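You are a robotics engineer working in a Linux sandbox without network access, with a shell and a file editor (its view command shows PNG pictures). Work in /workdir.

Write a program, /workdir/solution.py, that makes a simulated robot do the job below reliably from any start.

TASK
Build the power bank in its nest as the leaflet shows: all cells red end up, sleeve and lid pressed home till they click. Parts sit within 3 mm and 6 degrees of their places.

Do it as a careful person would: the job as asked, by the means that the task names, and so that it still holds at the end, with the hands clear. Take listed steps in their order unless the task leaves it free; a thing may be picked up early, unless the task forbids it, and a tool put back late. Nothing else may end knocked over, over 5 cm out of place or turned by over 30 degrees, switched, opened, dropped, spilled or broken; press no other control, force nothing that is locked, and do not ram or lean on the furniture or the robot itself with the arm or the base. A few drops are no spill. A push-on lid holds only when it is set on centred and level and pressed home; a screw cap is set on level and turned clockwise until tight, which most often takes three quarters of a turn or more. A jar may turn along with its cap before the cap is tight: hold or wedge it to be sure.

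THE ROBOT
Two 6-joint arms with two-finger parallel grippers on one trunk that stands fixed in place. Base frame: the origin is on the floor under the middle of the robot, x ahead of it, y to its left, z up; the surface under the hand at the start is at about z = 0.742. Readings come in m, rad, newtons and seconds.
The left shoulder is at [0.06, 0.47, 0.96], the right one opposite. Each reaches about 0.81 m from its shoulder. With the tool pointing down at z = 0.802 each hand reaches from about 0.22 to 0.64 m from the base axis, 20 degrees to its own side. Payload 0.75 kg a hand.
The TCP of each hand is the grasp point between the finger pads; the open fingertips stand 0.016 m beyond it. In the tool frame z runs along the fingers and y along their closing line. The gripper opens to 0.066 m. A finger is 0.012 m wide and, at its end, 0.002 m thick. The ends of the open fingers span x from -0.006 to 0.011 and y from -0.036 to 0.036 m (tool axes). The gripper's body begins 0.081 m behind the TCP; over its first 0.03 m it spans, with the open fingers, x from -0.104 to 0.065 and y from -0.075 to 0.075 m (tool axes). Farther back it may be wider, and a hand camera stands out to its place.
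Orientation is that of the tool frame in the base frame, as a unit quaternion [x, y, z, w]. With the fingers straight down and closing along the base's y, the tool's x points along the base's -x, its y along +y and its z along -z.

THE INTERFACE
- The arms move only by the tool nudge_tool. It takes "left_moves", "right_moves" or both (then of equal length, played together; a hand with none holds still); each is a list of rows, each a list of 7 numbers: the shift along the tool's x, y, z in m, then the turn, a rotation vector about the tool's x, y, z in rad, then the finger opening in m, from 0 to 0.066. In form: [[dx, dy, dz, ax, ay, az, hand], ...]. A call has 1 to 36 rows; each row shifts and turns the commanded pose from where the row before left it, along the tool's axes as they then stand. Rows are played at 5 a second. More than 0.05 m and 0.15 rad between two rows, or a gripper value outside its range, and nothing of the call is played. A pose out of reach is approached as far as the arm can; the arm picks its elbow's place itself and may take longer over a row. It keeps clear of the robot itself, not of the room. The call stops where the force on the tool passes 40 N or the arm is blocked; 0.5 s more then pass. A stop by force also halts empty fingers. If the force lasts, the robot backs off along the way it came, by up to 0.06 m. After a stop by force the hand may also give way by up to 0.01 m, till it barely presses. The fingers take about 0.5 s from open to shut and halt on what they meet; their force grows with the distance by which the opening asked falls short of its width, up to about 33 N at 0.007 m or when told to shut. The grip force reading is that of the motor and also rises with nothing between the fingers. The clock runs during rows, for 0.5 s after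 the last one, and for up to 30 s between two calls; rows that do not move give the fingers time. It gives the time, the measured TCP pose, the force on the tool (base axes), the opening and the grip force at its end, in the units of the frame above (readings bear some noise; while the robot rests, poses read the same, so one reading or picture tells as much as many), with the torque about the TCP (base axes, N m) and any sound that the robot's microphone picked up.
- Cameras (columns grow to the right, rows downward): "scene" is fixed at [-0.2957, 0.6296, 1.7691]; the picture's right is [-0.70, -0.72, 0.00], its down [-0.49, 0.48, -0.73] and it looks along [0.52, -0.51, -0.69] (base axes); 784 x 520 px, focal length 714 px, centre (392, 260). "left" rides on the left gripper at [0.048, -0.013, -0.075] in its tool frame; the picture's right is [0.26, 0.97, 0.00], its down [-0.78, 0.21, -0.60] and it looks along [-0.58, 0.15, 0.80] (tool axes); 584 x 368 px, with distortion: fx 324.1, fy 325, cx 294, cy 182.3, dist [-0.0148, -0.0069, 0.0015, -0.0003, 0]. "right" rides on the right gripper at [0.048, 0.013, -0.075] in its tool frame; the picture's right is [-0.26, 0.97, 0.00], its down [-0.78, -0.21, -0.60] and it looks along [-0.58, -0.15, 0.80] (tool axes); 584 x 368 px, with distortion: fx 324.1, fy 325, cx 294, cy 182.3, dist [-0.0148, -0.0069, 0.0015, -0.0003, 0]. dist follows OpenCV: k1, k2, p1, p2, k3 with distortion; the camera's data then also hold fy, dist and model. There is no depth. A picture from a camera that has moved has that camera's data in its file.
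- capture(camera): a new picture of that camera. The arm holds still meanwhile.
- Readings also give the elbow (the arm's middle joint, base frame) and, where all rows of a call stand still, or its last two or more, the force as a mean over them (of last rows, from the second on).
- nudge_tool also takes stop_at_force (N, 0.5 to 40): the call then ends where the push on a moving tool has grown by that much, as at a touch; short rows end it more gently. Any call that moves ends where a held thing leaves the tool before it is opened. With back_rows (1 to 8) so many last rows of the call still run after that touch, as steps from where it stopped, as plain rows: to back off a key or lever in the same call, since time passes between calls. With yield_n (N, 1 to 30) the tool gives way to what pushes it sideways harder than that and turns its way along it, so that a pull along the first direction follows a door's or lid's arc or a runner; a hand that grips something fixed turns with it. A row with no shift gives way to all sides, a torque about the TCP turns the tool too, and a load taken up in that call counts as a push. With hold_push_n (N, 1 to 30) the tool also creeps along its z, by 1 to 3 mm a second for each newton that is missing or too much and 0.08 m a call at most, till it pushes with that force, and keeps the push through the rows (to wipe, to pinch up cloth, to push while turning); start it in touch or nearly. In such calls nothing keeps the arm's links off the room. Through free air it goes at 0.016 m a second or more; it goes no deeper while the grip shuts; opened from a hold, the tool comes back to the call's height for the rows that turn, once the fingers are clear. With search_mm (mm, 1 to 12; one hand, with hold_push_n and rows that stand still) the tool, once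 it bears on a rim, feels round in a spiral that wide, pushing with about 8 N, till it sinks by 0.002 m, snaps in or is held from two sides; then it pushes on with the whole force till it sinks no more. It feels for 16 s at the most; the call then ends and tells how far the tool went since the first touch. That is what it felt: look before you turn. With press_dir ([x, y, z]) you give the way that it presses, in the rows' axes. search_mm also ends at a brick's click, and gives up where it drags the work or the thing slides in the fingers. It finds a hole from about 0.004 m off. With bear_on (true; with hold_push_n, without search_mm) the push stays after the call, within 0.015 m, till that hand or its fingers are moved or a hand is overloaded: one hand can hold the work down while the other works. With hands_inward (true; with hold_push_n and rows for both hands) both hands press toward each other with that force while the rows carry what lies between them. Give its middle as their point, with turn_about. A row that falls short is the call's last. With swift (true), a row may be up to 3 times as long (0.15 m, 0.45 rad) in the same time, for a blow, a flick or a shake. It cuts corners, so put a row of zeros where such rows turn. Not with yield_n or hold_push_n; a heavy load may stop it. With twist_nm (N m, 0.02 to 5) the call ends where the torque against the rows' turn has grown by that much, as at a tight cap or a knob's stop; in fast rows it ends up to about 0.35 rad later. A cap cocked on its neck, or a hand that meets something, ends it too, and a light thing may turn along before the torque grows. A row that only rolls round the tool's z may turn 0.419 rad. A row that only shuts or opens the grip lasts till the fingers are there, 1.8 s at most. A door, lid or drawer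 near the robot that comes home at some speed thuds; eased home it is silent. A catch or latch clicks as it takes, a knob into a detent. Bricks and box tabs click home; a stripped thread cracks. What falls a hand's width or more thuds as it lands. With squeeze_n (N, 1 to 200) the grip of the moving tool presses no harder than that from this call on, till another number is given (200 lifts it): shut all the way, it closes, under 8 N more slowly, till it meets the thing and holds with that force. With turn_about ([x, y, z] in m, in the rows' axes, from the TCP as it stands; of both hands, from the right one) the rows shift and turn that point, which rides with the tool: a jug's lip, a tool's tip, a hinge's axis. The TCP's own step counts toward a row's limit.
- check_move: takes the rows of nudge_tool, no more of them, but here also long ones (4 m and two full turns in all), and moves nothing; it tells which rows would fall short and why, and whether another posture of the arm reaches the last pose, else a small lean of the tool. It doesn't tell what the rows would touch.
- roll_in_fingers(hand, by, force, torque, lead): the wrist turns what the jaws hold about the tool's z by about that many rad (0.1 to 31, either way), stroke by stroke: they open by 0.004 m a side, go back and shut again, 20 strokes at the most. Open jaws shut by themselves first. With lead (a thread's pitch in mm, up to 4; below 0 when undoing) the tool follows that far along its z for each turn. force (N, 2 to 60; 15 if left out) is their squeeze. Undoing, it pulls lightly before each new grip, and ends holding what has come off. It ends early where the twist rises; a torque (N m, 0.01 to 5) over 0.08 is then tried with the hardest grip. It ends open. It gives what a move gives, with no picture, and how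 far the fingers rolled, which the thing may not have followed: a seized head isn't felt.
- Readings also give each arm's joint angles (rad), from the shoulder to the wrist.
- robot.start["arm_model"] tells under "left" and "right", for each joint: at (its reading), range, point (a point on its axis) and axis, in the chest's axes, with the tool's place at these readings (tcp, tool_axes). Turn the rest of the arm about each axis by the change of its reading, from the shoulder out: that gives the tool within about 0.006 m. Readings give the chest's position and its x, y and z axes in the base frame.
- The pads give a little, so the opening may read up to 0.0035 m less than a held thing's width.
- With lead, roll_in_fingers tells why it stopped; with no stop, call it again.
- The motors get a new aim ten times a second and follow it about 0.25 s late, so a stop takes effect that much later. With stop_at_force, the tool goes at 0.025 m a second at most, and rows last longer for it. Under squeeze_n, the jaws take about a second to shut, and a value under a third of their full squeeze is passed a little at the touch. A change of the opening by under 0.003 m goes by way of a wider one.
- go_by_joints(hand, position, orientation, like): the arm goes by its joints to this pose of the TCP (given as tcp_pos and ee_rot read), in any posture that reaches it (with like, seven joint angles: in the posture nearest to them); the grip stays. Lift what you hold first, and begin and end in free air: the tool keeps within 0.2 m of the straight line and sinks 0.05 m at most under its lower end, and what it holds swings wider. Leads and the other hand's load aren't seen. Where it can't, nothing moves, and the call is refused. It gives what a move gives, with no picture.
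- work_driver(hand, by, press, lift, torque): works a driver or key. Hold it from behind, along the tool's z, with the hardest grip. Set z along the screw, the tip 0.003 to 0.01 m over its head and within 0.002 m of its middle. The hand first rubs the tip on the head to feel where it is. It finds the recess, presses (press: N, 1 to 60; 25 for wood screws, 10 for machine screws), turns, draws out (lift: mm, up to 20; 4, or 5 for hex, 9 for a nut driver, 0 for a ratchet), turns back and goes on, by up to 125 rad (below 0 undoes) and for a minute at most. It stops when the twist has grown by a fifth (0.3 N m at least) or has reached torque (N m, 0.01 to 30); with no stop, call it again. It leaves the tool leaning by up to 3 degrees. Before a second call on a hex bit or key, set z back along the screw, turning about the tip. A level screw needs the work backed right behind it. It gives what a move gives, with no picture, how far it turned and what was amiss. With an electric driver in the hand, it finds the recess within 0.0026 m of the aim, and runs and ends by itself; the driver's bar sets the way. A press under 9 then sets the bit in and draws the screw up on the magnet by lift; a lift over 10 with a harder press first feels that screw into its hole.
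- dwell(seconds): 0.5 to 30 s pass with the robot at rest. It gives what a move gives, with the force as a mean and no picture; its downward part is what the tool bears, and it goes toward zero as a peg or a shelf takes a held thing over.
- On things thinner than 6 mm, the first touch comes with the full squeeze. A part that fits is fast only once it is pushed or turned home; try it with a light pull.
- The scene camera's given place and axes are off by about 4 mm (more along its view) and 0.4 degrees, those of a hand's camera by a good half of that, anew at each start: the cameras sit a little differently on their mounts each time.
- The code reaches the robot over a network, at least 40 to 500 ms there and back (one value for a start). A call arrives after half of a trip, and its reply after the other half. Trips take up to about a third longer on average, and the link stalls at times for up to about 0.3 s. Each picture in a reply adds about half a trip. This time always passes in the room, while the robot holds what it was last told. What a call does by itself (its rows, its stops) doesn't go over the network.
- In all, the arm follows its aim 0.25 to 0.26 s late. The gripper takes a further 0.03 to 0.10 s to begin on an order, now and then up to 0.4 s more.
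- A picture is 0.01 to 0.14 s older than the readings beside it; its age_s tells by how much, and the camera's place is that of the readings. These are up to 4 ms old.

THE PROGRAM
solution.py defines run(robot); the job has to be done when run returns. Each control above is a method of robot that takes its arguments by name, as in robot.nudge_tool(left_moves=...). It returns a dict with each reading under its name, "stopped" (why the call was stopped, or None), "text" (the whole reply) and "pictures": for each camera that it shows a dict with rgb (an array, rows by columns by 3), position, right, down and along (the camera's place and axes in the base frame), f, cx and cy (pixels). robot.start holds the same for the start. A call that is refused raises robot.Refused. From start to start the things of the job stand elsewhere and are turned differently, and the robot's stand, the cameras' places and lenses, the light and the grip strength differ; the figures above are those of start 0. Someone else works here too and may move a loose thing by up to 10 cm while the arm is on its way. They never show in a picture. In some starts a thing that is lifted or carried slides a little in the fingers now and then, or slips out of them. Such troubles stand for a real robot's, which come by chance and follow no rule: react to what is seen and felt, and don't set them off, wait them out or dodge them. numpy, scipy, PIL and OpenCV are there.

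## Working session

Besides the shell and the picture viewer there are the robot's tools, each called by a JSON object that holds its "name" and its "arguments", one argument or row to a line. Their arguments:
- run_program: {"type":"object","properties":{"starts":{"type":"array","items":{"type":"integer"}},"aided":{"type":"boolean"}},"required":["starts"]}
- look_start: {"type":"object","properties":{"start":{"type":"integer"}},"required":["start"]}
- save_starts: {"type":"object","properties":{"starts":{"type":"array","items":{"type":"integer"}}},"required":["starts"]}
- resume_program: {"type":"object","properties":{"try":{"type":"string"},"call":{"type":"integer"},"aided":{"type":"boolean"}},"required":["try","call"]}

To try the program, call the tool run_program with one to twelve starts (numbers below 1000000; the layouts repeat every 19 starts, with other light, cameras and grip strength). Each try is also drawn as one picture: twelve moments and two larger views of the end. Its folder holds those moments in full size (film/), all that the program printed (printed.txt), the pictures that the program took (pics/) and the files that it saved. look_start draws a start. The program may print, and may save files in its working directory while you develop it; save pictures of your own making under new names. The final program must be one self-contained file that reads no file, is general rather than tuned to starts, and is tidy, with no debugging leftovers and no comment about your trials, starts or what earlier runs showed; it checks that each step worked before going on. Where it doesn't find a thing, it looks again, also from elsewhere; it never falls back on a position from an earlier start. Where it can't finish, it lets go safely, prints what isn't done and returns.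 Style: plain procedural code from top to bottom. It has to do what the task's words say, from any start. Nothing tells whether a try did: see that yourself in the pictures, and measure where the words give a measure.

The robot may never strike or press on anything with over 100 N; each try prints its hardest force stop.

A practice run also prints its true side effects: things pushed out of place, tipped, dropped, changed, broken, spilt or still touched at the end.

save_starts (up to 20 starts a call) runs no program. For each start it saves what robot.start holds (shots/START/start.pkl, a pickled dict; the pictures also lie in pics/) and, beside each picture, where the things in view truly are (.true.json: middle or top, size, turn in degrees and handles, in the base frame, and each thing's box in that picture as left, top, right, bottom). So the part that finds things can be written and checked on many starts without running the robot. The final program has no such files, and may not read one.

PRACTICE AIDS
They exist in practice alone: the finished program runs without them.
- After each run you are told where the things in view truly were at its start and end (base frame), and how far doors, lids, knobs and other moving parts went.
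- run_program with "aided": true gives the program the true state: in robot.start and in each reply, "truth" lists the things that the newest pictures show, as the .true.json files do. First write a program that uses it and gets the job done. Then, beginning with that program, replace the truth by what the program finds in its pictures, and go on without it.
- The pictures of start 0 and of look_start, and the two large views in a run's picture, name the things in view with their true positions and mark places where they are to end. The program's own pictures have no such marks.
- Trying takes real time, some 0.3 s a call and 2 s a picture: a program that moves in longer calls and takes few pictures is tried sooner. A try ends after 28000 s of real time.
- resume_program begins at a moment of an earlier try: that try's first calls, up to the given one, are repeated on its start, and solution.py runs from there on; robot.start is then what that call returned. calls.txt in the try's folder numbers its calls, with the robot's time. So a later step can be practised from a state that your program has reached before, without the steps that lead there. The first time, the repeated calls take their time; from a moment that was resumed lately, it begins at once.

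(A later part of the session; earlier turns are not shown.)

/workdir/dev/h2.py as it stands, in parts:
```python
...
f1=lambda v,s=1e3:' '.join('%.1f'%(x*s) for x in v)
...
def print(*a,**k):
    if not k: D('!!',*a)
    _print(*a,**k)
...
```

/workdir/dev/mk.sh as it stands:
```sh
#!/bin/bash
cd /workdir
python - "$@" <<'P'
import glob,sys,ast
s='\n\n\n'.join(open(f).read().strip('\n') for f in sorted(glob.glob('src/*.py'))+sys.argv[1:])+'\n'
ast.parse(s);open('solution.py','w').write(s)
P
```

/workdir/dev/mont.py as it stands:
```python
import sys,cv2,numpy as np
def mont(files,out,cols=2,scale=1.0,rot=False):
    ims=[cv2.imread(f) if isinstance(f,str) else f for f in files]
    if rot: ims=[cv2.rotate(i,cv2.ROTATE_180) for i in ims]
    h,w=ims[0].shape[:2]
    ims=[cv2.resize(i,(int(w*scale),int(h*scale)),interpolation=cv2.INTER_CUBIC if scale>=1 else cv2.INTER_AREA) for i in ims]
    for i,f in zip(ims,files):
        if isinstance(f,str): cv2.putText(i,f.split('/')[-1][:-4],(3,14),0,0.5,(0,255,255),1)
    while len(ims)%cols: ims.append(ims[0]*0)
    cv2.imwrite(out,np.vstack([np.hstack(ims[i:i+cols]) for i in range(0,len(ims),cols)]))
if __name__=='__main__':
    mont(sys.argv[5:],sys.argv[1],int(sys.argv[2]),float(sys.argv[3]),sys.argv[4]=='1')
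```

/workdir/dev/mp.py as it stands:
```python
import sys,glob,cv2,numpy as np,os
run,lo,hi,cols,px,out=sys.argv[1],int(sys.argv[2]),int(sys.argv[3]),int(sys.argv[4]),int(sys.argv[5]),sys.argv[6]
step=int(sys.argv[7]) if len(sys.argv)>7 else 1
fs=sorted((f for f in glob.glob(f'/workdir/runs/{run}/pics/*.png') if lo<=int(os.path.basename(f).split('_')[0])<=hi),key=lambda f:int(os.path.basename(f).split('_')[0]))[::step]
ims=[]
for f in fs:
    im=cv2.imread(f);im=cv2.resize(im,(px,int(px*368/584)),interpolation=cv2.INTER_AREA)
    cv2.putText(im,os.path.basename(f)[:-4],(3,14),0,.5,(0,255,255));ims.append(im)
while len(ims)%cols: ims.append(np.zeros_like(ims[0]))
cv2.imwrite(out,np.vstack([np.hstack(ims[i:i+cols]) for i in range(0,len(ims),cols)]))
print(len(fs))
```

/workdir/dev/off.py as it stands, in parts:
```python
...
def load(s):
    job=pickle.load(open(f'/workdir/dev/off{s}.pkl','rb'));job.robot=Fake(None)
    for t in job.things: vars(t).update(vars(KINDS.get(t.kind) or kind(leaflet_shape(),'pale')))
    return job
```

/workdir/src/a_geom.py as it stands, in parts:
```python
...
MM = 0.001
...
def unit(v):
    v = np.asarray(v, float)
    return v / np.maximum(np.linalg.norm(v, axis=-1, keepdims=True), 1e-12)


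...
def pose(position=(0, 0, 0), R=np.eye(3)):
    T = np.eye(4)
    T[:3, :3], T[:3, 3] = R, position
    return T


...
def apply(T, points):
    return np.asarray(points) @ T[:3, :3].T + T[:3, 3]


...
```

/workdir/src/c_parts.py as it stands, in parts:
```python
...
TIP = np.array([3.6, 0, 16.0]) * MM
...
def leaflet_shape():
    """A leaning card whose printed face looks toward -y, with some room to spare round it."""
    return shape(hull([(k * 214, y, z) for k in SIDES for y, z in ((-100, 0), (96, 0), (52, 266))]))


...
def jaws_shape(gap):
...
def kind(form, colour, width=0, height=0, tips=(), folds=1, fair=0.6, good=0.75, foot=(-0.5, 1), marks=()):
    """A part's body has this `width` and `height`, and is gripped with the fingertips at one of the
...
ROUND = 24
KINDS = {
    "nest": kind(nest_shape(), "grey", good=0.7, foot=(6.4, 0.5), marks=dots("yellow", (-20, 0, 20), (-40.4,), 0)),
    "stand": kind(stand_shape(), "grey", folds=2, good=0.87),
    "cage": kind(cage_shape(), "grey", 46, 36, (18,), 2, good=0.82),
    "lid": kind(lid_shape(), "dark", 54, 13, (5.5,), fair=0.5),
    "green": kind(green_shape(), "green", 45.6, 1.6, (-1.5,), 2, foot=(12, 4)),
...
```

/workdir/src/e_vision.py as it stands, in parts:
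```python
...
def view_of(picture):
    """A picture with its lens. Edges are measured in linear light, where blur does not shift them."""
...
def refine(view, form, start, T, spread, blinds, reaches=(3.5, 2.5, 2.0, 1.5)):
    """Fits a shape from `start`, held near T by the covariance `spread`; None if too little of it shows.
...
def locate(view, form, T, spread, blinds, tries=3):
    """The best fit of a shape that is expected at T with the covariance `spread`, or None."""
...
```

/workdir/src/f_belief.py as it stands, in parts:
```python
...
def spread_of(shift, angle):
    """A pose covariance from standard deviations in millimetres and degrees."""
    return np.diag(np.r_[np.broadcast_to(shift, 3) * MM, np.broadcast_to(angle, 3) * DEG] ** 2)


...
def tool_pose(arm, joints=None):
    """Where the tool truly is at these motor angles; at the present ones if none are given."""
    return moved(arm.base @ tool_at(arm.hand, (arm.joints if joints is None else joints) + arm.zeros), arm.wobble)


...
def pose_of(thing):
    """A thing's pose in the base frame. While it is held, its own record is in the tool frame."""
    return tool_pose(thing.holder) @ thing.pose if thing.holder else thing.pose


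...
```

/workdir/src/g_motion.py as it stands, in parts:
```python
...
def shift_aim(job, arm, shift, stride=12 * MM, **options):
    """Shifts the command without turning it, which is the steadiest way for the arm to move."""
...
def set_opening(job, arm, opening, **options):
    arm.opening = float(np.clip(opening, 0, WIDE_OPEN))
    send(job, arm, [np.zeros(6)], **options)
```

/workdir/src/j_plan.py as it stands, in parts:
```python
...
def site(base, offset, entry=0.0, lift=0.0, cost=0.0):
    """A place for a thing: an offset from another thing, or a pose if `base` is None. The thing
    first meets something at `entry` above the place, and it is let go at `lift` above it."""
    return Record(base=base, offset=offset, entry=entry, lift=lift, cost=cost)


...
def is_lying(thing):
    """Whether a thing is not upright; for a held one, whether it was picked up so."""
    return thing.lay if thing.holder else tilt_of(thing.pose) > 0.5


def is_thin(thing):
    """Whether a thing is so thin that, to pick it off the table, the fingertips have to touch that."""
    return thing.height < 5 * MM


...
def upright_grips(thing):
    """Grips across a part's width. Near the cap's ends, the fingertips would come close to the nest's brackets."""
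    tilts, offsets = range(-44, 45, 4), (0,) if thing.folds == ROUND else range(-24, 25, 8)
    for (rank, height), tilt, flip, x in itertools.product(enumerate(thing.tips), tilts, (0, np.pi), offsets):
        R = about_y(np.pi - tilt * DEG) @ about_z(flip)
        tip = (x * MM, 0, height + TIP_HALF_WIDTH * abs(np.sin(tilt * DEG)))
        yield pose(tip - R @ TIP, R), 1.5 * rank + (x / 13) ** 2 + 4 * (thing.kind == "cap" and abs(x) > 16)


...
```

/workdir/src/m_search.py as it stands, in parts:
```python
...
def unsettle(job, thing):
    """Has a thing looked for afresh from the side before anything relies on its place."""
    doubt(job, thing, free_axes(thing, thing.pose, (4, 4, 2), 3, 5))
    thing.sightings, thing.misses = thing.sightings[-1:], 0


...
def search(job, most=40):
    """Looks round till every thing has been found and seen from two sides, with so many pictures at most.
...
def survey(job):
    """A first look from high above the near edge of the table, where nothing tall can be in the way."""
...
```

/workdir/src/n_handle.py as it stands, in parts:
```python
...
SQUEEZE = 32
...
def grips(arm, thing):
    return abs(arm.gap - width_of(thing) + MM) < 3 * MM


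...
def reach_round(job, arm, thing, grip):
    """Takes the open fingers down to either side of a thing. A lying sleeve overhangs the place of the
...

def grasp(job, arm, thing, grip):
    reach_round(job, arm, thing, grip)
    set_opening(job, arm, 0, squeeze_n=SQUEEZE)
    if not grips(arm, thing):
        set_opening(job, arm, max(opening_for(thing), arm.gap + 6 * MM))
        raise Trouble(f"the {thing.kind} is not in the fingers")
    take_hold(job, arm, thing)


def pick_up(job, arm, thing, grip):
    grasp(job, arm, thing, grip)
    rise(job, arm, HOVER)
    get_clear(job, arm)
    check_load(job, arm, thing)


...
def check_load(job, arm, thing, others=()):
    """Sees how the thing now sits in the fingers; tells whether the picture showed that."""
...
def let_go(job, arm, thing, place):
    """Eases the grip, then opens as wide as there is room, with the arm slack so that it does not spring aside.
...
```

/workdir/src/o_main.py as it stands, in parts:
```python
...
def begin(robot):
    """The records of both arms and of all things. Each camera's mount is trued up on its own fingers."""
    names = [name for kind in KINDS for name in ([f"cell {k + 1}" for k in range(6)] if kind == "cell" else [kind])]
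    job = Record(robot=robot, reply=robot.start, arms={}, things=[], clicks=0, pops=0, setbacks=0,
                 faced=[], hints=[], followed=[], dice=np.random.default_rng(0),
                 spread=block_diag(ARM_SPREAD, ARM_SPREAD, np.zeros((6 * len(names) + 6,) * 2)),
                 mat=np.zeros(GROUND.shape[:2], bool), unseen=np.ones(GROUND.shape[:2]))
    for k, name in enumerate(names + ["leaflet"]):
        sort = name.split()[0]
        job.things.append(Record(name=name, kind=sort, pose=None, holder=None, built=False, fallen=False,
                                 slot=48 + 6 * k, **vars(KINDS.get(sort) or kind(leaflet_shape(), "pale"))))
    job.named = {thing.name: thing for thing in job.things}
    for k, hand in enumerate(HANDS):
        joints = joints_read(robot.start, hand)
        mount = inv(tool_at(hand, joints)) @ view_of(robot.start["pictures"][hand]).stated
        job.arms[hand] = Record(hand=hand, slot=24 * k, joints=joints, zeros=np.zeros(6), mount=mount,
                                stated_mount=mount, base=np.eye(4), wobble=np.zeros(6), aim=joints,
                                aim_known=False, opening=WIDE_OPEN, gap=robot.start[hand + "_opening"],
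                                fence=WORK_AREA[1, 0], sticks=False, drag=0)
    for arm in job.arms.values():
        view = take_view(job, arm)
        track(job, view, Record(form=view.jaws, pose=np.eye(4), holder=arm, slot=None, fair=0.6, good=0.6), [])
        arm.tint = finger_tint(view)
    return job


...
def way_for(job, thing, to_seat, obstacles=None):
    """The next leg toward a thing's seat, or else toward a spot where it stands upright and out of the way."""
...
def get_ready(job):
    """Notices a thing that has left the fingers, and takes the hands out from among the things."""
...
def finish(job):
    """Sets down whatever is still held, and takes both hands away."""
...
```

View /workdir/v/m.png

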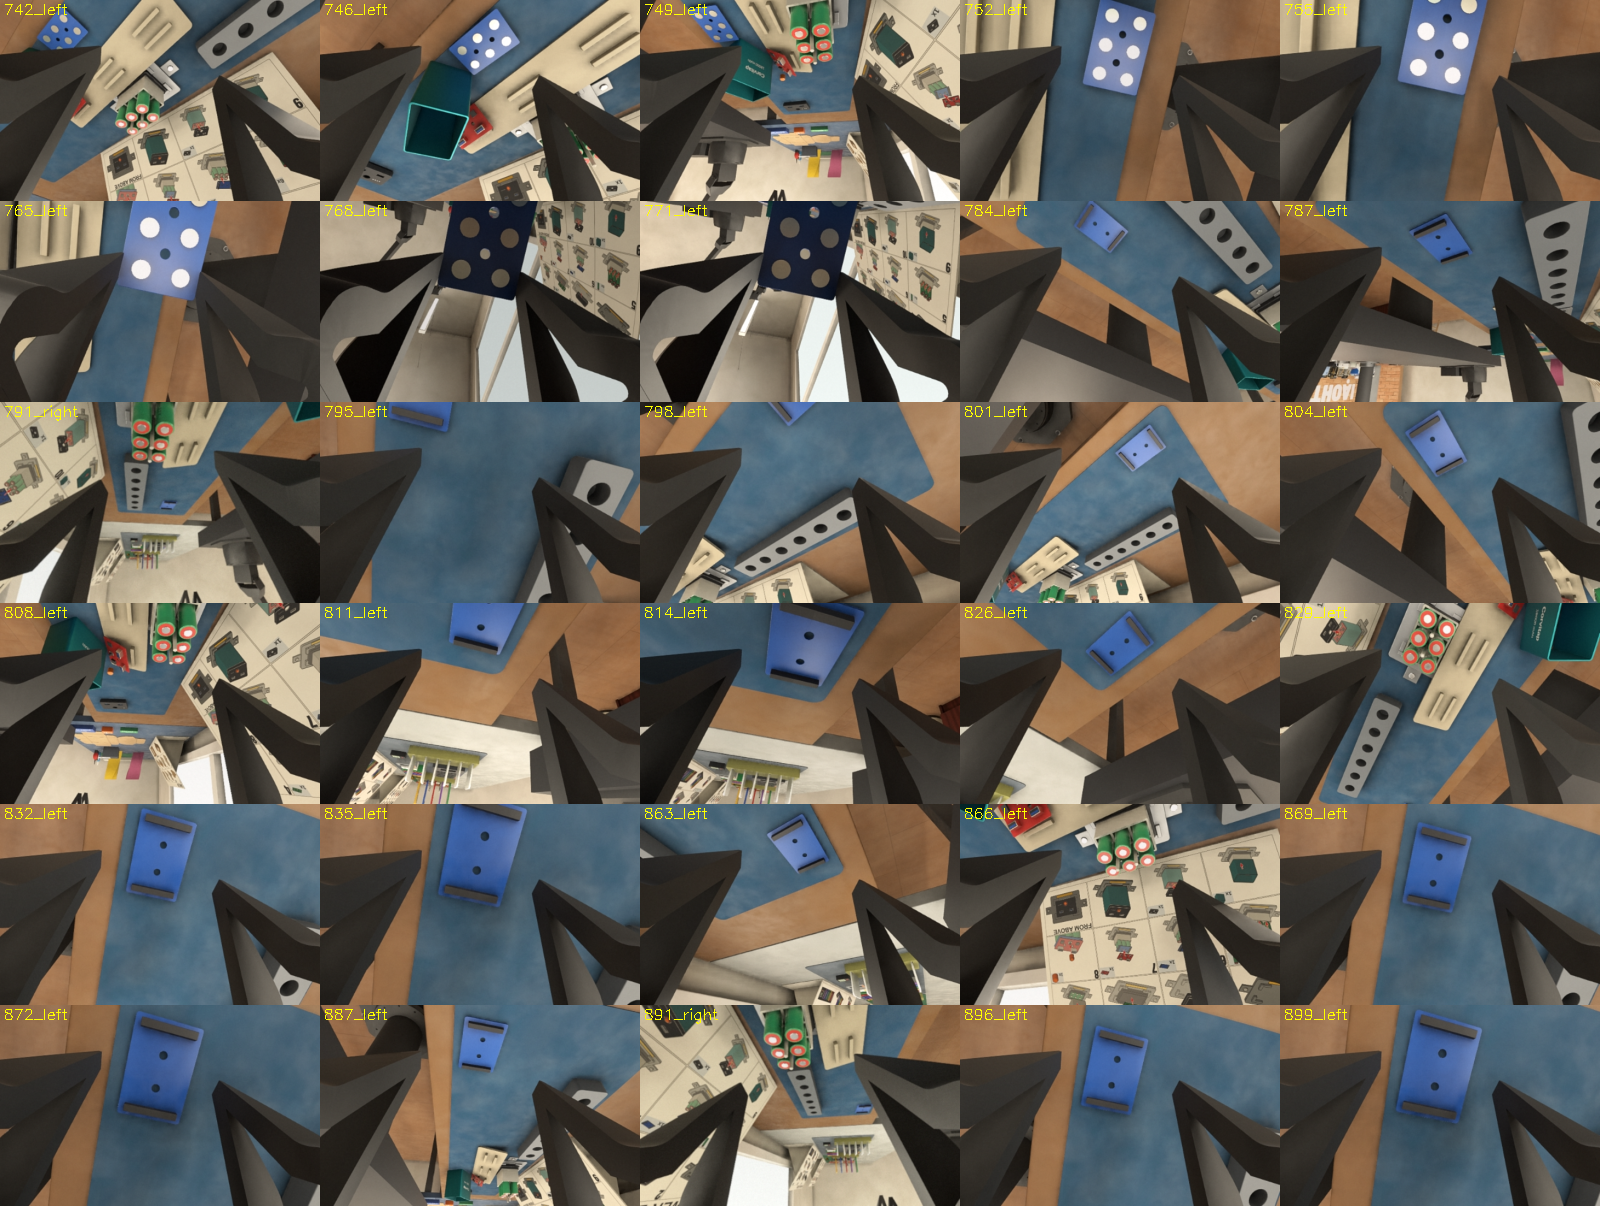

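```bash
cd /workdir; python dev/mp.py 094_start185 670 742 4 400 v/m.png; sed -n 1,6p /dev/null; python - <<'E'
import glob,json,os,numpy as np
for f in sorted(glob.glob('/workdir/runs/094_start185/pics/*.json'),key=lambda f:int(os.path.basename(f).split('_')[0])):
    k=int(os.path.basename(f).split('_')[0])
    if 670<=k<=742 or 829<=k<=925:
        p=json.load(open(f));print(os.path.basename(f),np.round(p['position'],3),np.round(p['along'],2))
E
```

```text
14
670_left.json [0.438 0.064 0.943] [ 0.23 -0.83 -0.51]
674_right.json [ 0.481 -0.284  0.914] [-0.14 -0.16 -0.98]
677_right.json [ 0.479 -0.284  0.884] [-0.14 -0.16 -0.98]
689_right.json [ 0.407 -0.231  0.957] [ 0.45 -0.36 -0.82]
692_right.json [ 0.368 -0.143  0.956] [ 0.43  0.8  -0.41]
695_right.json [ 0.487 -0.285  0.914] [-0.13 -0.13 -0.98]
698_right.json [ 0.489 -0.285  0.884] [-0.13 -0.14 -0.98]
708_right.json [ 0.489 -0.284  0.904] [-0.14 -0.14 -0.98]
712_right.json [ 0.463 -0.009  0.981] [-0.16 -0.2  -0.97]
715_right.json [ 0.467 -0.012  0.954] [-0.15 -0.19 -0.97]
727_right.json [ 0.465 -0.013  0.948] [-0.13 -0.16 -0.98]
735_right.json [ 0.309 -0.064  0.966] [ 0.84  0.32 -0.44]
738_right.json [ 0.225 -0.07   0.975] [ 0.71  0.28 -0.65]
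742_left.json [0.324 0.142 1.005] [ 0.52 -0.42 -0.74]
829_left.json [ 0.447 -0.033  1.029] [-0.2   0.32 -0.93]
832_left.json [0.287 0.397 0.89 ] [ 0.21 -0.31 -0.93]
835_left.json [0.29  0.392 0.861] [ 0.21 -0.31 -0.93]
863_left.json [0.244 0.283 0.917] [ 0.41  0.67 -0.62]
866_left.json [0.318 0.031 0.988] [ 0.76 -0.29 -0.57]
869_left.json [0.29  0.395 0.89 ] [ 0.2  -0.24 -0.95]
872_left.json [0.29  0.394 0.86 ] [ 0.2  -0.24 -0.95]
887_left.json [0.284 0.518 0.917] [ 0.19 -0.77 -0.61]
891_right.json [ 0.42  -0.158  0.954] [ 0.12  0.92 -0.38]
896_left.json [0.288 0.387 0.892] [ 0.2  -0.19 -0.96]
899_left.json [0.288 0.386 0.86 ] [ 0.2  -0.2  -0.96]
914_left.json [0.289 0.384 0.886] [ 0.2  -0.18 -0.96]
917_left.json [0.461 0.006 0.986] [-0.16  0.08 -0.98]
920_left.json [0.46  0.01  0.958] [-0.15  0.04 -0.99]
925_left.json [0.46  0.011 0.949] [-0.15  0.04 -0.99]
```

View /workdir/v/m.png

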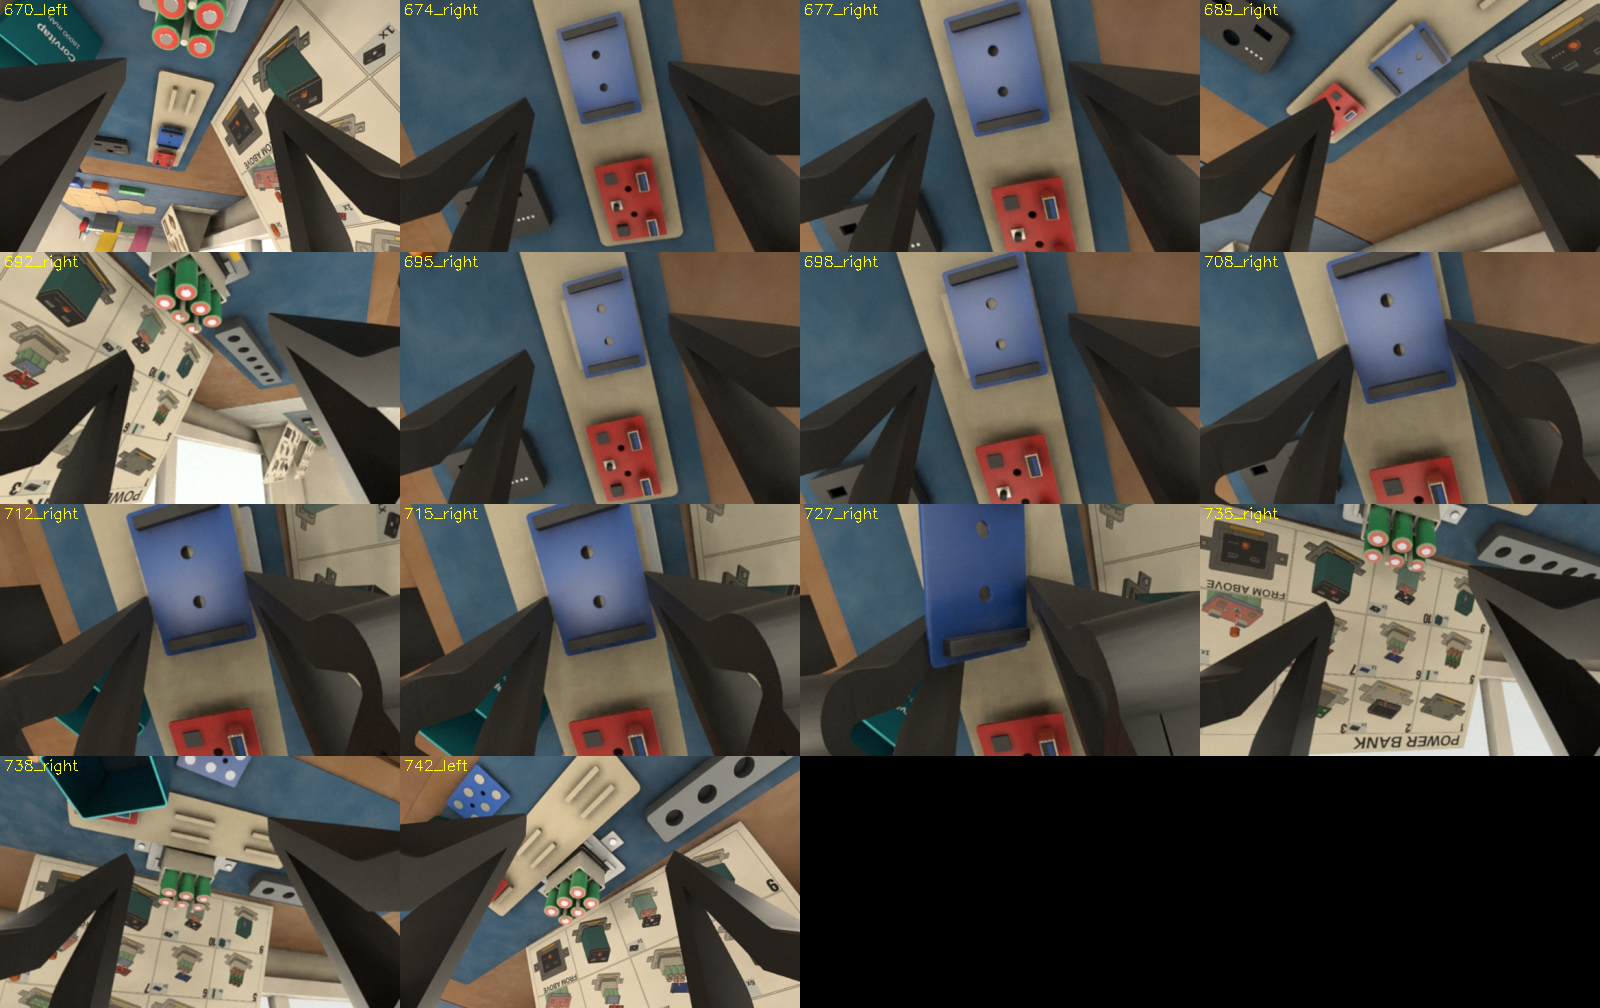

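```bash
cd /workdir; cat > dev/gapfit.py <<'E'
import sys
sys.path.insert(0,'/workdir/dev')
from lib import *
fs=sorted(glob.glob('/workdir/runs/094_start185/pics/*_right.png'),key=lambda f:int(os.path.basename(f).split('_')[0]))
def view(f):
    p=json.load(open(f[:-3]+'json'));p['rgb']=cv2.imread(f)[:,:,::-1].copy();v=view_of(p);v.pose=v.stated;return v,p
v,p=view(fs[0]);print(fs[0],list(p))
r=unit(np.array([-0.26,0.97,0.0]));a=unit(np.array([-0.58,-0.15,0.80]));d=unit(np.cross(a,r));r=np.cross(d,a)
M=pose((0.048,0.013,-0.075),np.c_[r,d,a]);v.pose=M
f=locate(v,jaws_shape(66),np.eye(4),spread_of(3,1.5),[]);T=f.pose;print(f.support)
for fn in fs:
    k=int(os.path.basename(fn).split('_')[0])
    if k in (708,712,715) or k>1000:
        v,_=view(fn);v.pose=M
        gs=np.arange(41,49,.5);sc=[]
        for g in gs:
            ft=refine(v,jaws_shape(float(g)),T,T,spread_of(.05,.03),[]);sc.append(ft.support if ft else 0)
        if max(sc)>.5: print(k,gs[int(np.argmax(sc))],np.round(sc,2))
E
python dev/gapfit.py; python - <<'E'
import glob,re,collections,numpy as np
G=collections.defaultdict(list)
for f in glob.glob('/workdir/runs/*/dbg.txt'):
    name=None
    for l in open(f,errors='ignore'):
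        m=re.search(r'\] == (\w+)',l)
        if m: name=m.group(1)
        m=re.search(r'held .* gap ([\d.]+)',l)
        if m and name: G[name].append(float(m.group(1))*1e3)
for k in ('green','blue','red'):
    g=np.array(G[k]);g=g[g>30];print(k,len(g),np.percentile(g,[0,2,50,95,99,100]).round(1),np.sort(g)[-6:])
E
```

```text
/workdir/runs/094_start185/pics/000_right.png ['position', 'right', 'down', 'along', 'f', 'cx', 'cy', 'fy', 'dist', 'model', 'age_s', 'rgb']
0.9912056363040527
708 45.0 [0.18 0.26 0.27 0.31 0.38 0.4  0.49 0.63 0.79 0.71 0.51 0.44 0.36 0.26 0.21 0.17]
712 45.0 [0.19 0.21 0.26 0.29 0.39 0.41 0.42 0.58 0.81 0.7  0.49 0.39 0.3  0.22 0.18 0.14]
715 45.0 [0.2  0.24 0.26 0.3  0.31 0.37 0.45 0.52 0.77 0.68 0.48 0.38 0.27 0.21 0.2  0.16]
1059 43.0 [0.46 0.45 0.45 0.63 0.73 0.63 0.47 0.45 0.38 0.32 0.24 0.17 0.2  0.24 0.21 0.11]
1062 43.0 [0.44 0.45 0.48 0.62 0.73 0.58 0.46 0.46 0.39 0.32 0.25 0.18 0.19 0.2  0.17 0.09]
1125 43.0 [0.41 0.4  0.45 0.68 0.84 0.58 0.42 0.37 0.36 0.32 0.24 0.17 0.2  0.2  0.2  0.1 ]
1128 43.0 [0.34 0.36 0.42 0.68 0.92 0.6  0.38 0.34 0.32 0.27 0.2  0.15 0.2  0.18 0.19 0.12]
1131 43.0 [0.42 0.39 0.44 0.71 0.92 0.63 0.42 0.37 0.35 0.3  0.25 0.19 0.24 0.21 0.19 0.08]
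green 93 [43.2 44.3 44.5 44.6 44.6 44.6] [44.6 44.6 44.6 44.6 44.6 44.6]
blue 86 [42.8 42.8 43.  43.5 43.6 43.6] [43.5 43.5 43.5 43.5 43.6 43.6]
red 83 [42.7 42.8 42.9 43.3 43.4 43.5] [43.3 43.3 43.3 43.3 43.4 43.5]
```

```bash
cd /workdir; python - <<'E'
def sub(f,a,b):
    s=open(f).read(); assert s.count(a)==1,(f,a,s.count(a)); open(f,'w').write(s.replace(a,b))
sub('src/j_plan.py','''    """Grips across a part's width. Near the cap's ends, the fingertips would come close to the nest's brackets."""
    tilts, offsets = range(-44, 45, 4), (0,) if thing.folds == ROUND else range(-24, 25, 8)
''','''    """Grips across a part's width. Near the cap's ends, the fingertips would come close to the nest's brackets.
    A board that the jaws have caught together with a rib of its rest is taken by an end, beyond the ribs."""
    tilts = range(-44, 45, 4)
    offsets = (0,) if thing.folds == ROUND else (-30, 30) if thing.snagged else range(-24, 25, 8)
''')
sub('src/n_handle.py','''def grasp(job, arm, thing, grip):
    reach_round(job, arm, thing, grip)
    set_opening(job, arm, 0, squeeze_n=SQUEEZE)
    if not grips(arm, thing):
''','''def grasp(job, arm, thing, grip):
    """Shuts the jaws on a thing. If they stay wider than a board, they have caught its rest too."""
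    reach_round(job, arm, thing, grip)
    set_opening(job, arm, 0, squeeze_n=SQUEEZE)
    thing.snagged = is_thin(thing) and not is_lying(thing) and arm.gap > thing.width + 0.4 * MM
    if thing.snagged or not grips(arm, thing):
''')
sub('src/o_main.py','''built=False, fallen=False,
                                 slot=48 + 6 * k, **vars(KINDS.get(sort) or kind(leaflet_shape(), "pale"))))''','''built=False, fallen=False,
                                 snagged=False, slot=48 + 6 * k,
                                 **vars(KINDS.get(sort) or kind(leaflet_shape(), "pale"))))''')
E
cat > dev/shove.py <<'E'
_grasp=grasp
def grasp(job,arm,t,grip):
    try: _grasp(job,arm,t,grip)
    finally: print(job.robot.n,'gap %.1f'%(arm.gap*1e3),'tip',f1(apply(grip,TIP)),'snag',t.snagged)
def _run(robot):
    job=begin(robot);survey(job);search(job,12)
    k=int(abs(job.robot.start['left_tcp_pos'][0])*1e4);b=job.named[('blue','blue','red')[k%3]];print(b.name)
    leg=way_for(job,b,False);arm=leg.arm;grasp(job,arm,b,leg.grip)
    d=unit(tool_pose(arm)[:3,1]*(1,1,0))*(1 if k%2 else -1);p0=tool_pose(arm)[:3,3]
    for _ in range(14):
        if (tool_pose(arm)[:3,3]-p0)@d<7*MM: shift_aim(job,arm,d*2*MM)
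    print('shoved',f1(tool_pose(arm)[:3,3]-p0))
    let_go(job,arm,b,site(None,pose_of(b)));unsettle(job,b)
    for _ in range(4):
        try:
            get_ready(job);search(job,8)
            leg=way_for(job,b,False);pick_up(job,leg.arm,b,leg.grip);print('picked',check_load(job,leg.arm,b));break
        except Trouble as t:
            print('Setback',t);job.setbacks+=1
            if b.pose is not None and not b.holder: unsettle(job,b)
    finish(job)
E
dev/mk.sh dev/h2.py dev/shove.py
```

```text
(no output)
```

{"name": "run_program", "arguments": {
  "starts": [185,2,5,7,9,10]
}}

```text
start 185: the program ran to its end; ended at 292 s after 168 calls; force stops 0; side effects: none; picture: runs/095_start185/film.png
truly, at the start (base frame, m): bottom cap middle [0.35, 0.066, 0.749], turned 158.0 degrees; green contact board middle [0.464, -0.172, 0.756], turned -91.0 degrees; cell cage middle [0.316, 0.276, 0.782], turned -110.0 degrees; cell middle [0.338, 0.376, 0.774], turned -140.0 degrees; cell middle [0.465, 0.305, 0.779], turned -50.0 degrees; cell middle [0.33, 0.205, 0.774], turned 128.0 degrees; cell middle [0.56, 0.248, 0.749], turned 87.0 degrees; cell middle [0.328, 0.153, 0.774], turned -123.0 degrees; cell middle [0.412, 0.063, 0.756], turned -12.0 degrees; blue contact board middle [0.463, -0.272, 0.759], turned -91.0 degrees; red control board middle [0.461, -0.372, 0.76], turned -91.0 degrees; power button middle [0.357, -0.181, 0.748], turned 125.0 degrees; sleeve middle [0.323, -0.094, 0.781], turned -55.0 degrees; port lid middle [0.35, -0.362, 0.749], turned 4.0 degrees; cell stand middle [0.465, 0.245, 0.753], turned -90.0 degrees; board rest middle [0.463, -0.272, 0.748], turned -91.0 degrees
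truly, at the end (base frame, m): bottom cap middle [0.35, 0.066, 0.749], turned 158.0 degrees; green contact board middle [0.464, -0.172, 0.756], turned -91.0 degrees; cell cage middle [0.316, 0.276, 0.782], turned -110.0 degrees; cell middle [0.338, 0.376, 0.774], turned -140.0 degrees; cell middle [0.465, 0.305, 0.779], turned -50.0 degrees; cell middle [0.33, 0.205, 0.774], turned 128.0 degrees; cell middle [0.56, 0.248, 0.749], turned 87.0 degrees; cell middle [0.328, 0.153, 0.774], turned -123.0 degrees; cell middle [0.412, 0.063, 0.756], turned -12.0 degrees; blue contact board middle [0.349, -0.254, 0.746], turned -2.0 degrees; red control board middle [0.461, -0.372, 0.76], turned -91.0 degrees; power button middle [0.357, -0.181, 0.748], turned 125.0 degrees; sleeve middle [0.323, -0.094, 0.781], turned -55.0 degrees; port lid middle [0.35, -0.362, 0.749], turned 4.0 degrees; charger middle [0.293, -0.675, 0.753], turned -90.0 degrees; cable box middle [0.39, -0.675, 0.749], turned -92.0 degrees
blue
94 gap 43.0 tip 0.0 0.0 -2.7 snag False
shoved 8.1 1.9 0.2
144 gap 43.0 tip 0.0 0.0 -2.7 snag False
picked True
blue~ | calls 168 views 41 cpu 51 MB 281

start 2: the program ran to its end; ended at 164 s after 116 calls; force stops 0; side effects: none; picture: runs/095_start2/film.png
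truly, at the start (base frame, m): bottom cap middle [0.326, -0.039, 0.749], turned 22.0 degrees; green contact board middle [0.465, -0.22, 0.756], turned -90.0 degrees; cell cage middle [0.445, 0.407, 0.782], turned 91.0 degrees; cell middle [0.379, 0.336, 0.774], turned 134.0 degrees; cell middle [0.561, 0.253, 0.772], turned 169.0 degrees; cell middle [0.465, 0.215, 0.779], turned -10.0 degrees; cell middle [0.516, 0.182, 0.774], turned 95.0 degrees; cell middle [0.353, 0.045, 0.774], turned 109.0 degrees; cell middle [0.362, -0.142, 0.774], turned -126.0 degrees; blue contact board middle [0.465, -0.32, 0.759], turned -90.0 degrees; red control board middle [0.465, -0.42, 0.76], turned -90.0 degrees; power button middle [0.353, -0.194, 0.748], turned 164.0 degrees; sleeve middle [0.334, -0.413, 0.781], turned -106.0 degrees; port lid middle [0.352, -0.306, 0.749], turned 157.0 degrees; cell stand middle [0.465, 0.195, 0.753], turned -90.0 degrees; board rest middle [0.465, -0.32, 0.748], turned -90.0 degrees
truly, at the end (base frame, m): bottom cap middle [0.326, -0.039, 0.749], turned 22.0 degrees; green contact board middle [0.467, -0.22, 0.756], turned -91.0 degrees; cell cage middle [0.445, 0.407, 0.782], turned 91.0 degrees; cell middle [0.379, 0.336, 0.774], turned 134.0 degrees; cell middle [0.561, 0.253, 0.772], turned 169.0 degrees; cell middle [0.465, 0.215, 0.779], turned -10.0 degrees; cell middle [0.516, 0.182, 0.774], turned 95.0 degrees; cell middle [0.353, 0.045, 0.774], turned 109.0 degrees; blue contact board middle [0.398, -0.227, 0.746], turned -89.0 degrees; red control board middle [0.464, -0.42, 0.76], turned -91.0 degrees; power button middle [0.353, -0.194, 0.748], turned 164.0 degrees; sleeve middle [0.334, -0.413, 0.781], turned -106.0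 degrees; port lid middle [0.352, -0.306, 0.749], turned 157.0 degrees; board rest middle [0.466, -0.321, 0.748], turned -91.0 degrees; charger middle [0.293, -0.725, 0.753], turned -90.0 degrees; cable box middle [0.39, -0.725, 0.749], turned -92.0 degrees
blue
65 gap 42.8 tip 0.0 0.0 -2.7 snag False
shoved -7.2 -1.2 -0.1
92 gap 42.8 tip 0.0 0.0 -2.7 snag False
picked True
blue~ | calls 116 views 25 cpu 35 MB 298

start 5: the program ran to its end; ended at 271 s after 140 calls; force stops 0; side effects: none; picture: runs/095_start5/film.png
truly, at the start (base frame, m): bottom cap middle [0.307, 0.161, 0.749], turned 101.0 degrees; green contact board middle [0.361, -0.242, 0.756], turned -83.0 degrees; cell cage middle [0.245, 0.004, 0.782], turned -58.0 degrees; cell middle [0.296, 0.282, 0.774], turned 153.0 degrees; cell middle [0.302, 0.233, 0.774], turned -81.0 degrees; cell middle [0.509, 0.237, 0.772], turned 37.0 degrees; cell middle [0.415, 0.175, 0.779], turned 30.0 degrees; cell middle [0.319, 0.023, 0.774], turned -34.0 degrees; cell middle [0.305, -0.097, 0.774], turned 46.0 degrees; blue contact board middle [0.374, -0.342, 0.759], turned -83.0 degrees; red control board middle [0.388, -0.441, 0.76], turned -83.0 degrees; power button middle [0.298, -0.162, 0.748], turned 20.0 degrees; sleeve middle [0.57, -0.382, 0.779], turned 116.0 degrees; port lid middle [0.259, -0.426, 0.749], turned 12.0 degrees; cell stand middle [0.415, 0.195, 0.753], turned -90.0 degrees; leaflet middle [0.574, -0.05, 0.873], turned -90.0 degrees
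truly, at the end (base frame, m): bottom cap middle [0.307, 0.161, 0.749], turned 101.0 degrees; green contact board middle [0.362, -0.242, 0.756], turned -83.0 degrees; cell cage middle [0.245, 0.004, 0.782], turned -58.0 degrees; cell middle [0.296, 0.282, 0.774], turned 153.0 degrees; cell middle [0.302, 0.233, 0.774], turned -81.0 degrees; cell middle [0.509, 0.237, 0.772], turned 37.0 degrees; cell middle [0.415, 0.175, 0.779], turned 30.0 degrees; cell middle [0.319, 0.023, 0.774], turned -34.0 degrees; cell middle [0.305, -0.097, 0.774], turned 46.0 degrees; blue contact board middle [0.381, -0.341, 0.759], turned -82.0 degrees; red control board middle [0.388, -0.441, 0.76], turned -83.0 degrees; power button middle [0.298, -0.162, 0.748], turned 20.0 degrees; sleeve middle [0.57, -0.382, 0.779], turned 116.0 degrees; port lid middle [0.259, -0.426, 0.749], turned 12.0 degrees; board rest middle [0.376, -0.341, 0.748], turned -83.0 degrees; charger middle [0.243, -0.725, 0.753], turned -90.0 degrees
blue
92 gap 42.9 tip 0.0 0.0 -2.0 snag False
shoved 7.3 1.9 -0.0
121 gap 42.9 tip 0.0 0.0 -2.0 snag False
picked True
blue~ | calls 140 views 31 cpu 46 MB 294

start 7: the program ran to its end; ended at 220 s after 152 calls; force stops 0; side effects: none; picture: runs/095_start7/film.png
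truly, at the start (base frame, m): bottom cap middle [0.319, -0.03, 0.749], turned 151.0 degrees; green contact board middle [0.465, -0.17, 0.756], turned -90.0 degrees; cell cage middle [0.395, 0.305, 0.782], turned 103.0 degrees; cell middle [0.449, 0.414, 0.774], turned 38.0 degrees; cell middle [0.554, 0.339, 0.749], turned 87.0 degrees; cell middle [0.359, 0.229, 0.774], turned -162.0 degrees; cell middle [0.468, 0.2, 0.779], turned 32.0 degrees; cell middle [0.355, 0.106, 0.774], turned 59.0 degrees; cell middle [0.399, 0.079, 0.774], turned -38.0 degrees; blue contact board middle [0.465, -0.27, 0.759], turned -90.0 degrees; red control board middle [0.465, -0.37, 0.76], turned -90.0 degrees; power button middle [0.374, -0.233, 0.748], turned 152.0 degrees; sleeve middle [0.341, -0.374, 0.781], turned -165.0 degrees; port lid middle [0.361, -0.16, 0.749], turned 107.0 degrees; board rest middle [0.465, -0.27, 0.748], turned -90.0 degrees; cell stand middle [0.467, 0.22, 0.753], turned -88.0 degrees
truly, at the end (base frame, m): bottom cap middle [0.319, -0.03, 0.749], turned 151.0 degrees; green contact board middle [0.465, -0.17, 0.756], turned -90.0 degrees; cell cage middle [0.395, 0.305, 0.782], turned 103.0 degrees; cell middle [0.449, 0.414, 0.774], turned 38.0 degrees; cell middle [0.554, 0.339, 0.749], turned 87.0 degrees; cell middle [0.359, 0.229, 0.774], turned -162.0 degrees; cell middle [0.468, 0.2, 0.779], turned 32.0 degrees; cell middle [0.355, 0.106, 0.774], turned 59.0 degrees; cell middle [0.399, 0.079, 0.774], turned -38.0 degrees; blue contact board middle [0.392, -0.289, 0.746], turned -91.0 degrees; red control board middle [0.466, -0.37, 0.76], turned -90.0 degrees; power button middle [0.374, -0.233, 0.748], turned 152.0 degrees; sleeve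 middle [0.341, -0.374, 0.781], turned -165.0 degrees; port lid middle [0.361, -0.16, 0.749], turned 107.0 degrees; charger middle [0.293, -0.675, 0.753], turned -90.0 degrees; cable box middle [0.39, -0.675, 0.749], turned -92.0 degrees
blue
96 gap 42.8 tip 0.0 0.0 -2.3 snag False
shoved 7.5 1.9 -0.2
127 gap 42.8 tip 0.0 0.0 -2.3 snag False
picked True
blue~ | calls 152 views 35 cpu 41 MB 290

start 9: the program ran to its end; ended at 203 s after 120 calls; force stops 0; side effects: none; picture: runs/095_start9/film.png
truly, at the start (base frame, m): bottom cap middle [0.378, -0.061, 0.749], turned -129.0 degrees; green contact board middle [0.498, -0.159, 0.756], turned -91.0 degrees; cell cage middle [0.372, 0.233, 0.782], turned 145.0 degrees; cell middle [0.58, 0.351, 0.772], turned -129.0 degrees; cell middle [0.415, 0.375, 0.774], turned 138.0 degrees; cell middle [0.502, 0.258, 0.779], turned -3.0 degrees; cell middle [0.506, 0.218, 0.779], turned 37.0 degrees; cell middle [0.345, 0.125, 0.774], turned 86.0 degrees; cell middle [0.437, 0.157, 0.774], turned 18.0 degrees; blue contact board middle [0.496, -0.259, 0.759], turned -91.0 degrees; red control board middle [0.495, -0.359, 0.76], turned -91.0 degrees; sleeve middle [0.42, -0.448, 0.781], turned -2.0 degrees; port lid middle [0.372, -0.204, 0.749], turned -122.0 degrees; board rest middle [0.496, -0.259, 0.748], turned -91.0 degrees; leaflet middle [0.671, -0.055, 0.873], turned -91.0 degrees; cell stand middle [0.504, 0.238, 0.753], turned -83.0 degrees
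truly, at the end (base frame, m): bottom cap middle [0.378, -0.061, 0.749], turned -129.0 degrees; green contact board middle [0.496, -0.159, 0.756], turned -91.0 degrees; cell cage middle [0.372, 0.233, 0.782], turned 145.0 degrees; cell middle [0.58, 0.351, 0.772], turned -129.0 degrees; cell middle [0.415, 0.375, 0.774], turned 138.0 degrees; cell middle [0.502, 0.258, 0.779], turned -3.0 degrees; cell middle [0.506, 0.218, 0.779], turned 37.0 degrees; cell middle [0.345, 0.125, 0.774], turned 86.0 degrees; cell middle [0.437, 0.157, 0.774], turned 18.0 degrees; blue contact board middle [0.395, -0.349, 0.746], turned 31.0 degrees; red control board middle [0.492, -0.359, 0.76], turned -91.0 degrees; power button middle [0.363, -0.297, 0.748], turned -25.0 degrees; sleeve middle [0.42, -0.448, 0.781], turned -2.0 degrees; port lid middle [0.372, -0.204, 0.749], turned -122.0 degrees; charger middle [0.343, -0.675, 0.753], turned -90.0 degrees; boxed phone middle [0.22, -0.675, 0.75], turned -88.0 degrees
blue
68 gap 42.8 tip 0.0 0.0 -2.3 snag False
shoved -7.5 -2.3 -0.2
95 gap 42.8 tip 0.0 0.0 -2.3 snag False
picked True
blue~ | calls 120 views 25 cpu 33 MB 287

start 10: the program ran to its end; ended at 176 s after 122 calls; force stops 0; side effects: none; picture: runs/095_start10/film.png
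truly, at the start (base frame, m): bottom cap middle [0.408, 0.102, 0.749], turned -59.0 degrees; green contact board middle [0.511, -0.262, 0.756], turned -88.0 degrees; cell cage middle [0.403, -0.097, 0.782], turned -100.0 degrees; cell middle [0.451, 0.326, 0.774], turned 41.0 degrees; cell middle [0.517, 0.207, 0.779], turned -46.0 degrees; cell middle [0.403, 0.209, 0.774], turned 28.0 degrees; cell middle [0.523, 0.128, 0.779], turned 34.0 degrees; cell middle [0.431, 0.005, 0.774], turned -50.0 degrees; cell middle [0.374, -0.172, 0.774], turned 123.0 degrees; blue contact board middle [0.514, -0.362, 0.759], turned -88.0 degrees; red control board middle [0.517, -0.462, 0.76], turned -88.0 degrees; power button middle [0.427, -0.173, 0.748], turned 152.0 degrees; sleeve middle [0.391, -0.382, 0.781], turned 44.0 degrees; port lid middle [0.452, -0.59, 0.748], turned 131.0 degrees; cell stand middle [0.522, 0.148, 0.753], turned -86.0 degrees; leaflet middle [0.681, -0.091, 0.873], turned -90.0 degrees
truly, at the end (base frame, m): bottom cap middle [0.408, 0.102, 0.749], turned -59.0 degrees; green contact board middle [0.511, -0.262, 0.756], turned -88.0 degrees; cell middle [0.451, 0.326, 0.774], turned 41.0 degrees; cell middle [0.517, 0.207, 0.779], turned -46.0 degrees; cell middle [0.403, 0.209, 0.774], turned 28.0 degrees; cell middle [0.523, 0.128, 0.779], turned 34.0 degrees; cell middle [0.431, 0.005, 0.774], turned -50.0 degrees; cell middle [0.374, -0.172, 0.774], turned 123.0 degrees; blue contact board middle [0.407, -0.258, 0.746], turned 91.0 degrees; red control board middle [0.517, -0.462, 0.76], turned -88.0 degrees; power button middle [0.427, -0.173, 0.748], turned 152.0 degrees; sleeve middle [0.391, -0.382, 0.781], turned 44.0 degrees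; port lid middle [0.452, -0.59, 0.748], turned 131.0 degrees; board rest middle [0.514, -0.362, 0.748], turned -88.0 degrees; divider middle [0.286, 0.755, 0.787], turned 0.0 degrees; divider middle [0.318, 0.755, 0.787], turned 0.0 degrees
blue
71 gap 42.8 tip 0.0 0.0 -2.7 snag False
shoved 8.0 1.8 -0.1
98 gap 42.8 tip 0.0 0.0 -2.7 snag False
picked True
blue~ | calls 122 views 26 cpu 37 MB 286
```

```bash
cd /workdir && dev/mk.sh; awk 'length>120' solution.py | head; python -c "import solution; print('ok')"; wc -l solution.py; diff solution.py bak/final_3.py; grep -n "shove\|truth\|open(" solution.py | head
```

```text
ok
2728 solution.py
1239,1242c1239,1240
<     """Grips across a part's width. Near the cap's ends, the fingertips would come close to the nest's brackets.
<     A board that the jaws have caught together with a rib of its rest is taken by an end, beyond the ribs."""
<     tilts = range(-44, 45, 4)
<     offsets = (0,) if thing.folds == ROUND else (-30, 30) if thing.snagged else range(-24, 25, 8)
---
>     """Grips across a part's width. Near the cap's ends, the fingertips would come close to the nest's brackets."""
>     tilts, offsets = range(-44, 45, 4), (0,) if thing.folds == ROUND else range(-24, 25, 8)
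2044d2041
<     """Shuts the jaws on a thing. If they stay wider than a board, they have caught its rest too."""
2047,2048c2044
<     thing.snagged = is_thin(thing) and not is_lying(thing) and arm.gap > thing.width + 0.4 * MM
<     if thing.snagged or not grips(arm, thing):
---
>     if not grips(arm, thing):
2297,2298c2293
<                                  snagged=False, slot=48 + 6 * k,
<                                  **vars(KINDS.get(sort) or kind(leaflet_shape(), "pale"))))
---
>                                  slot=48 + 6 * k, **vars(KINDS.get(sort) or kind(leaflet_shape(), "pale"))))
```

```bash
cd /workdir && cp solution.py bak/final_4.py && cp -r src bak/src_f4
```

```text
(no output)
```

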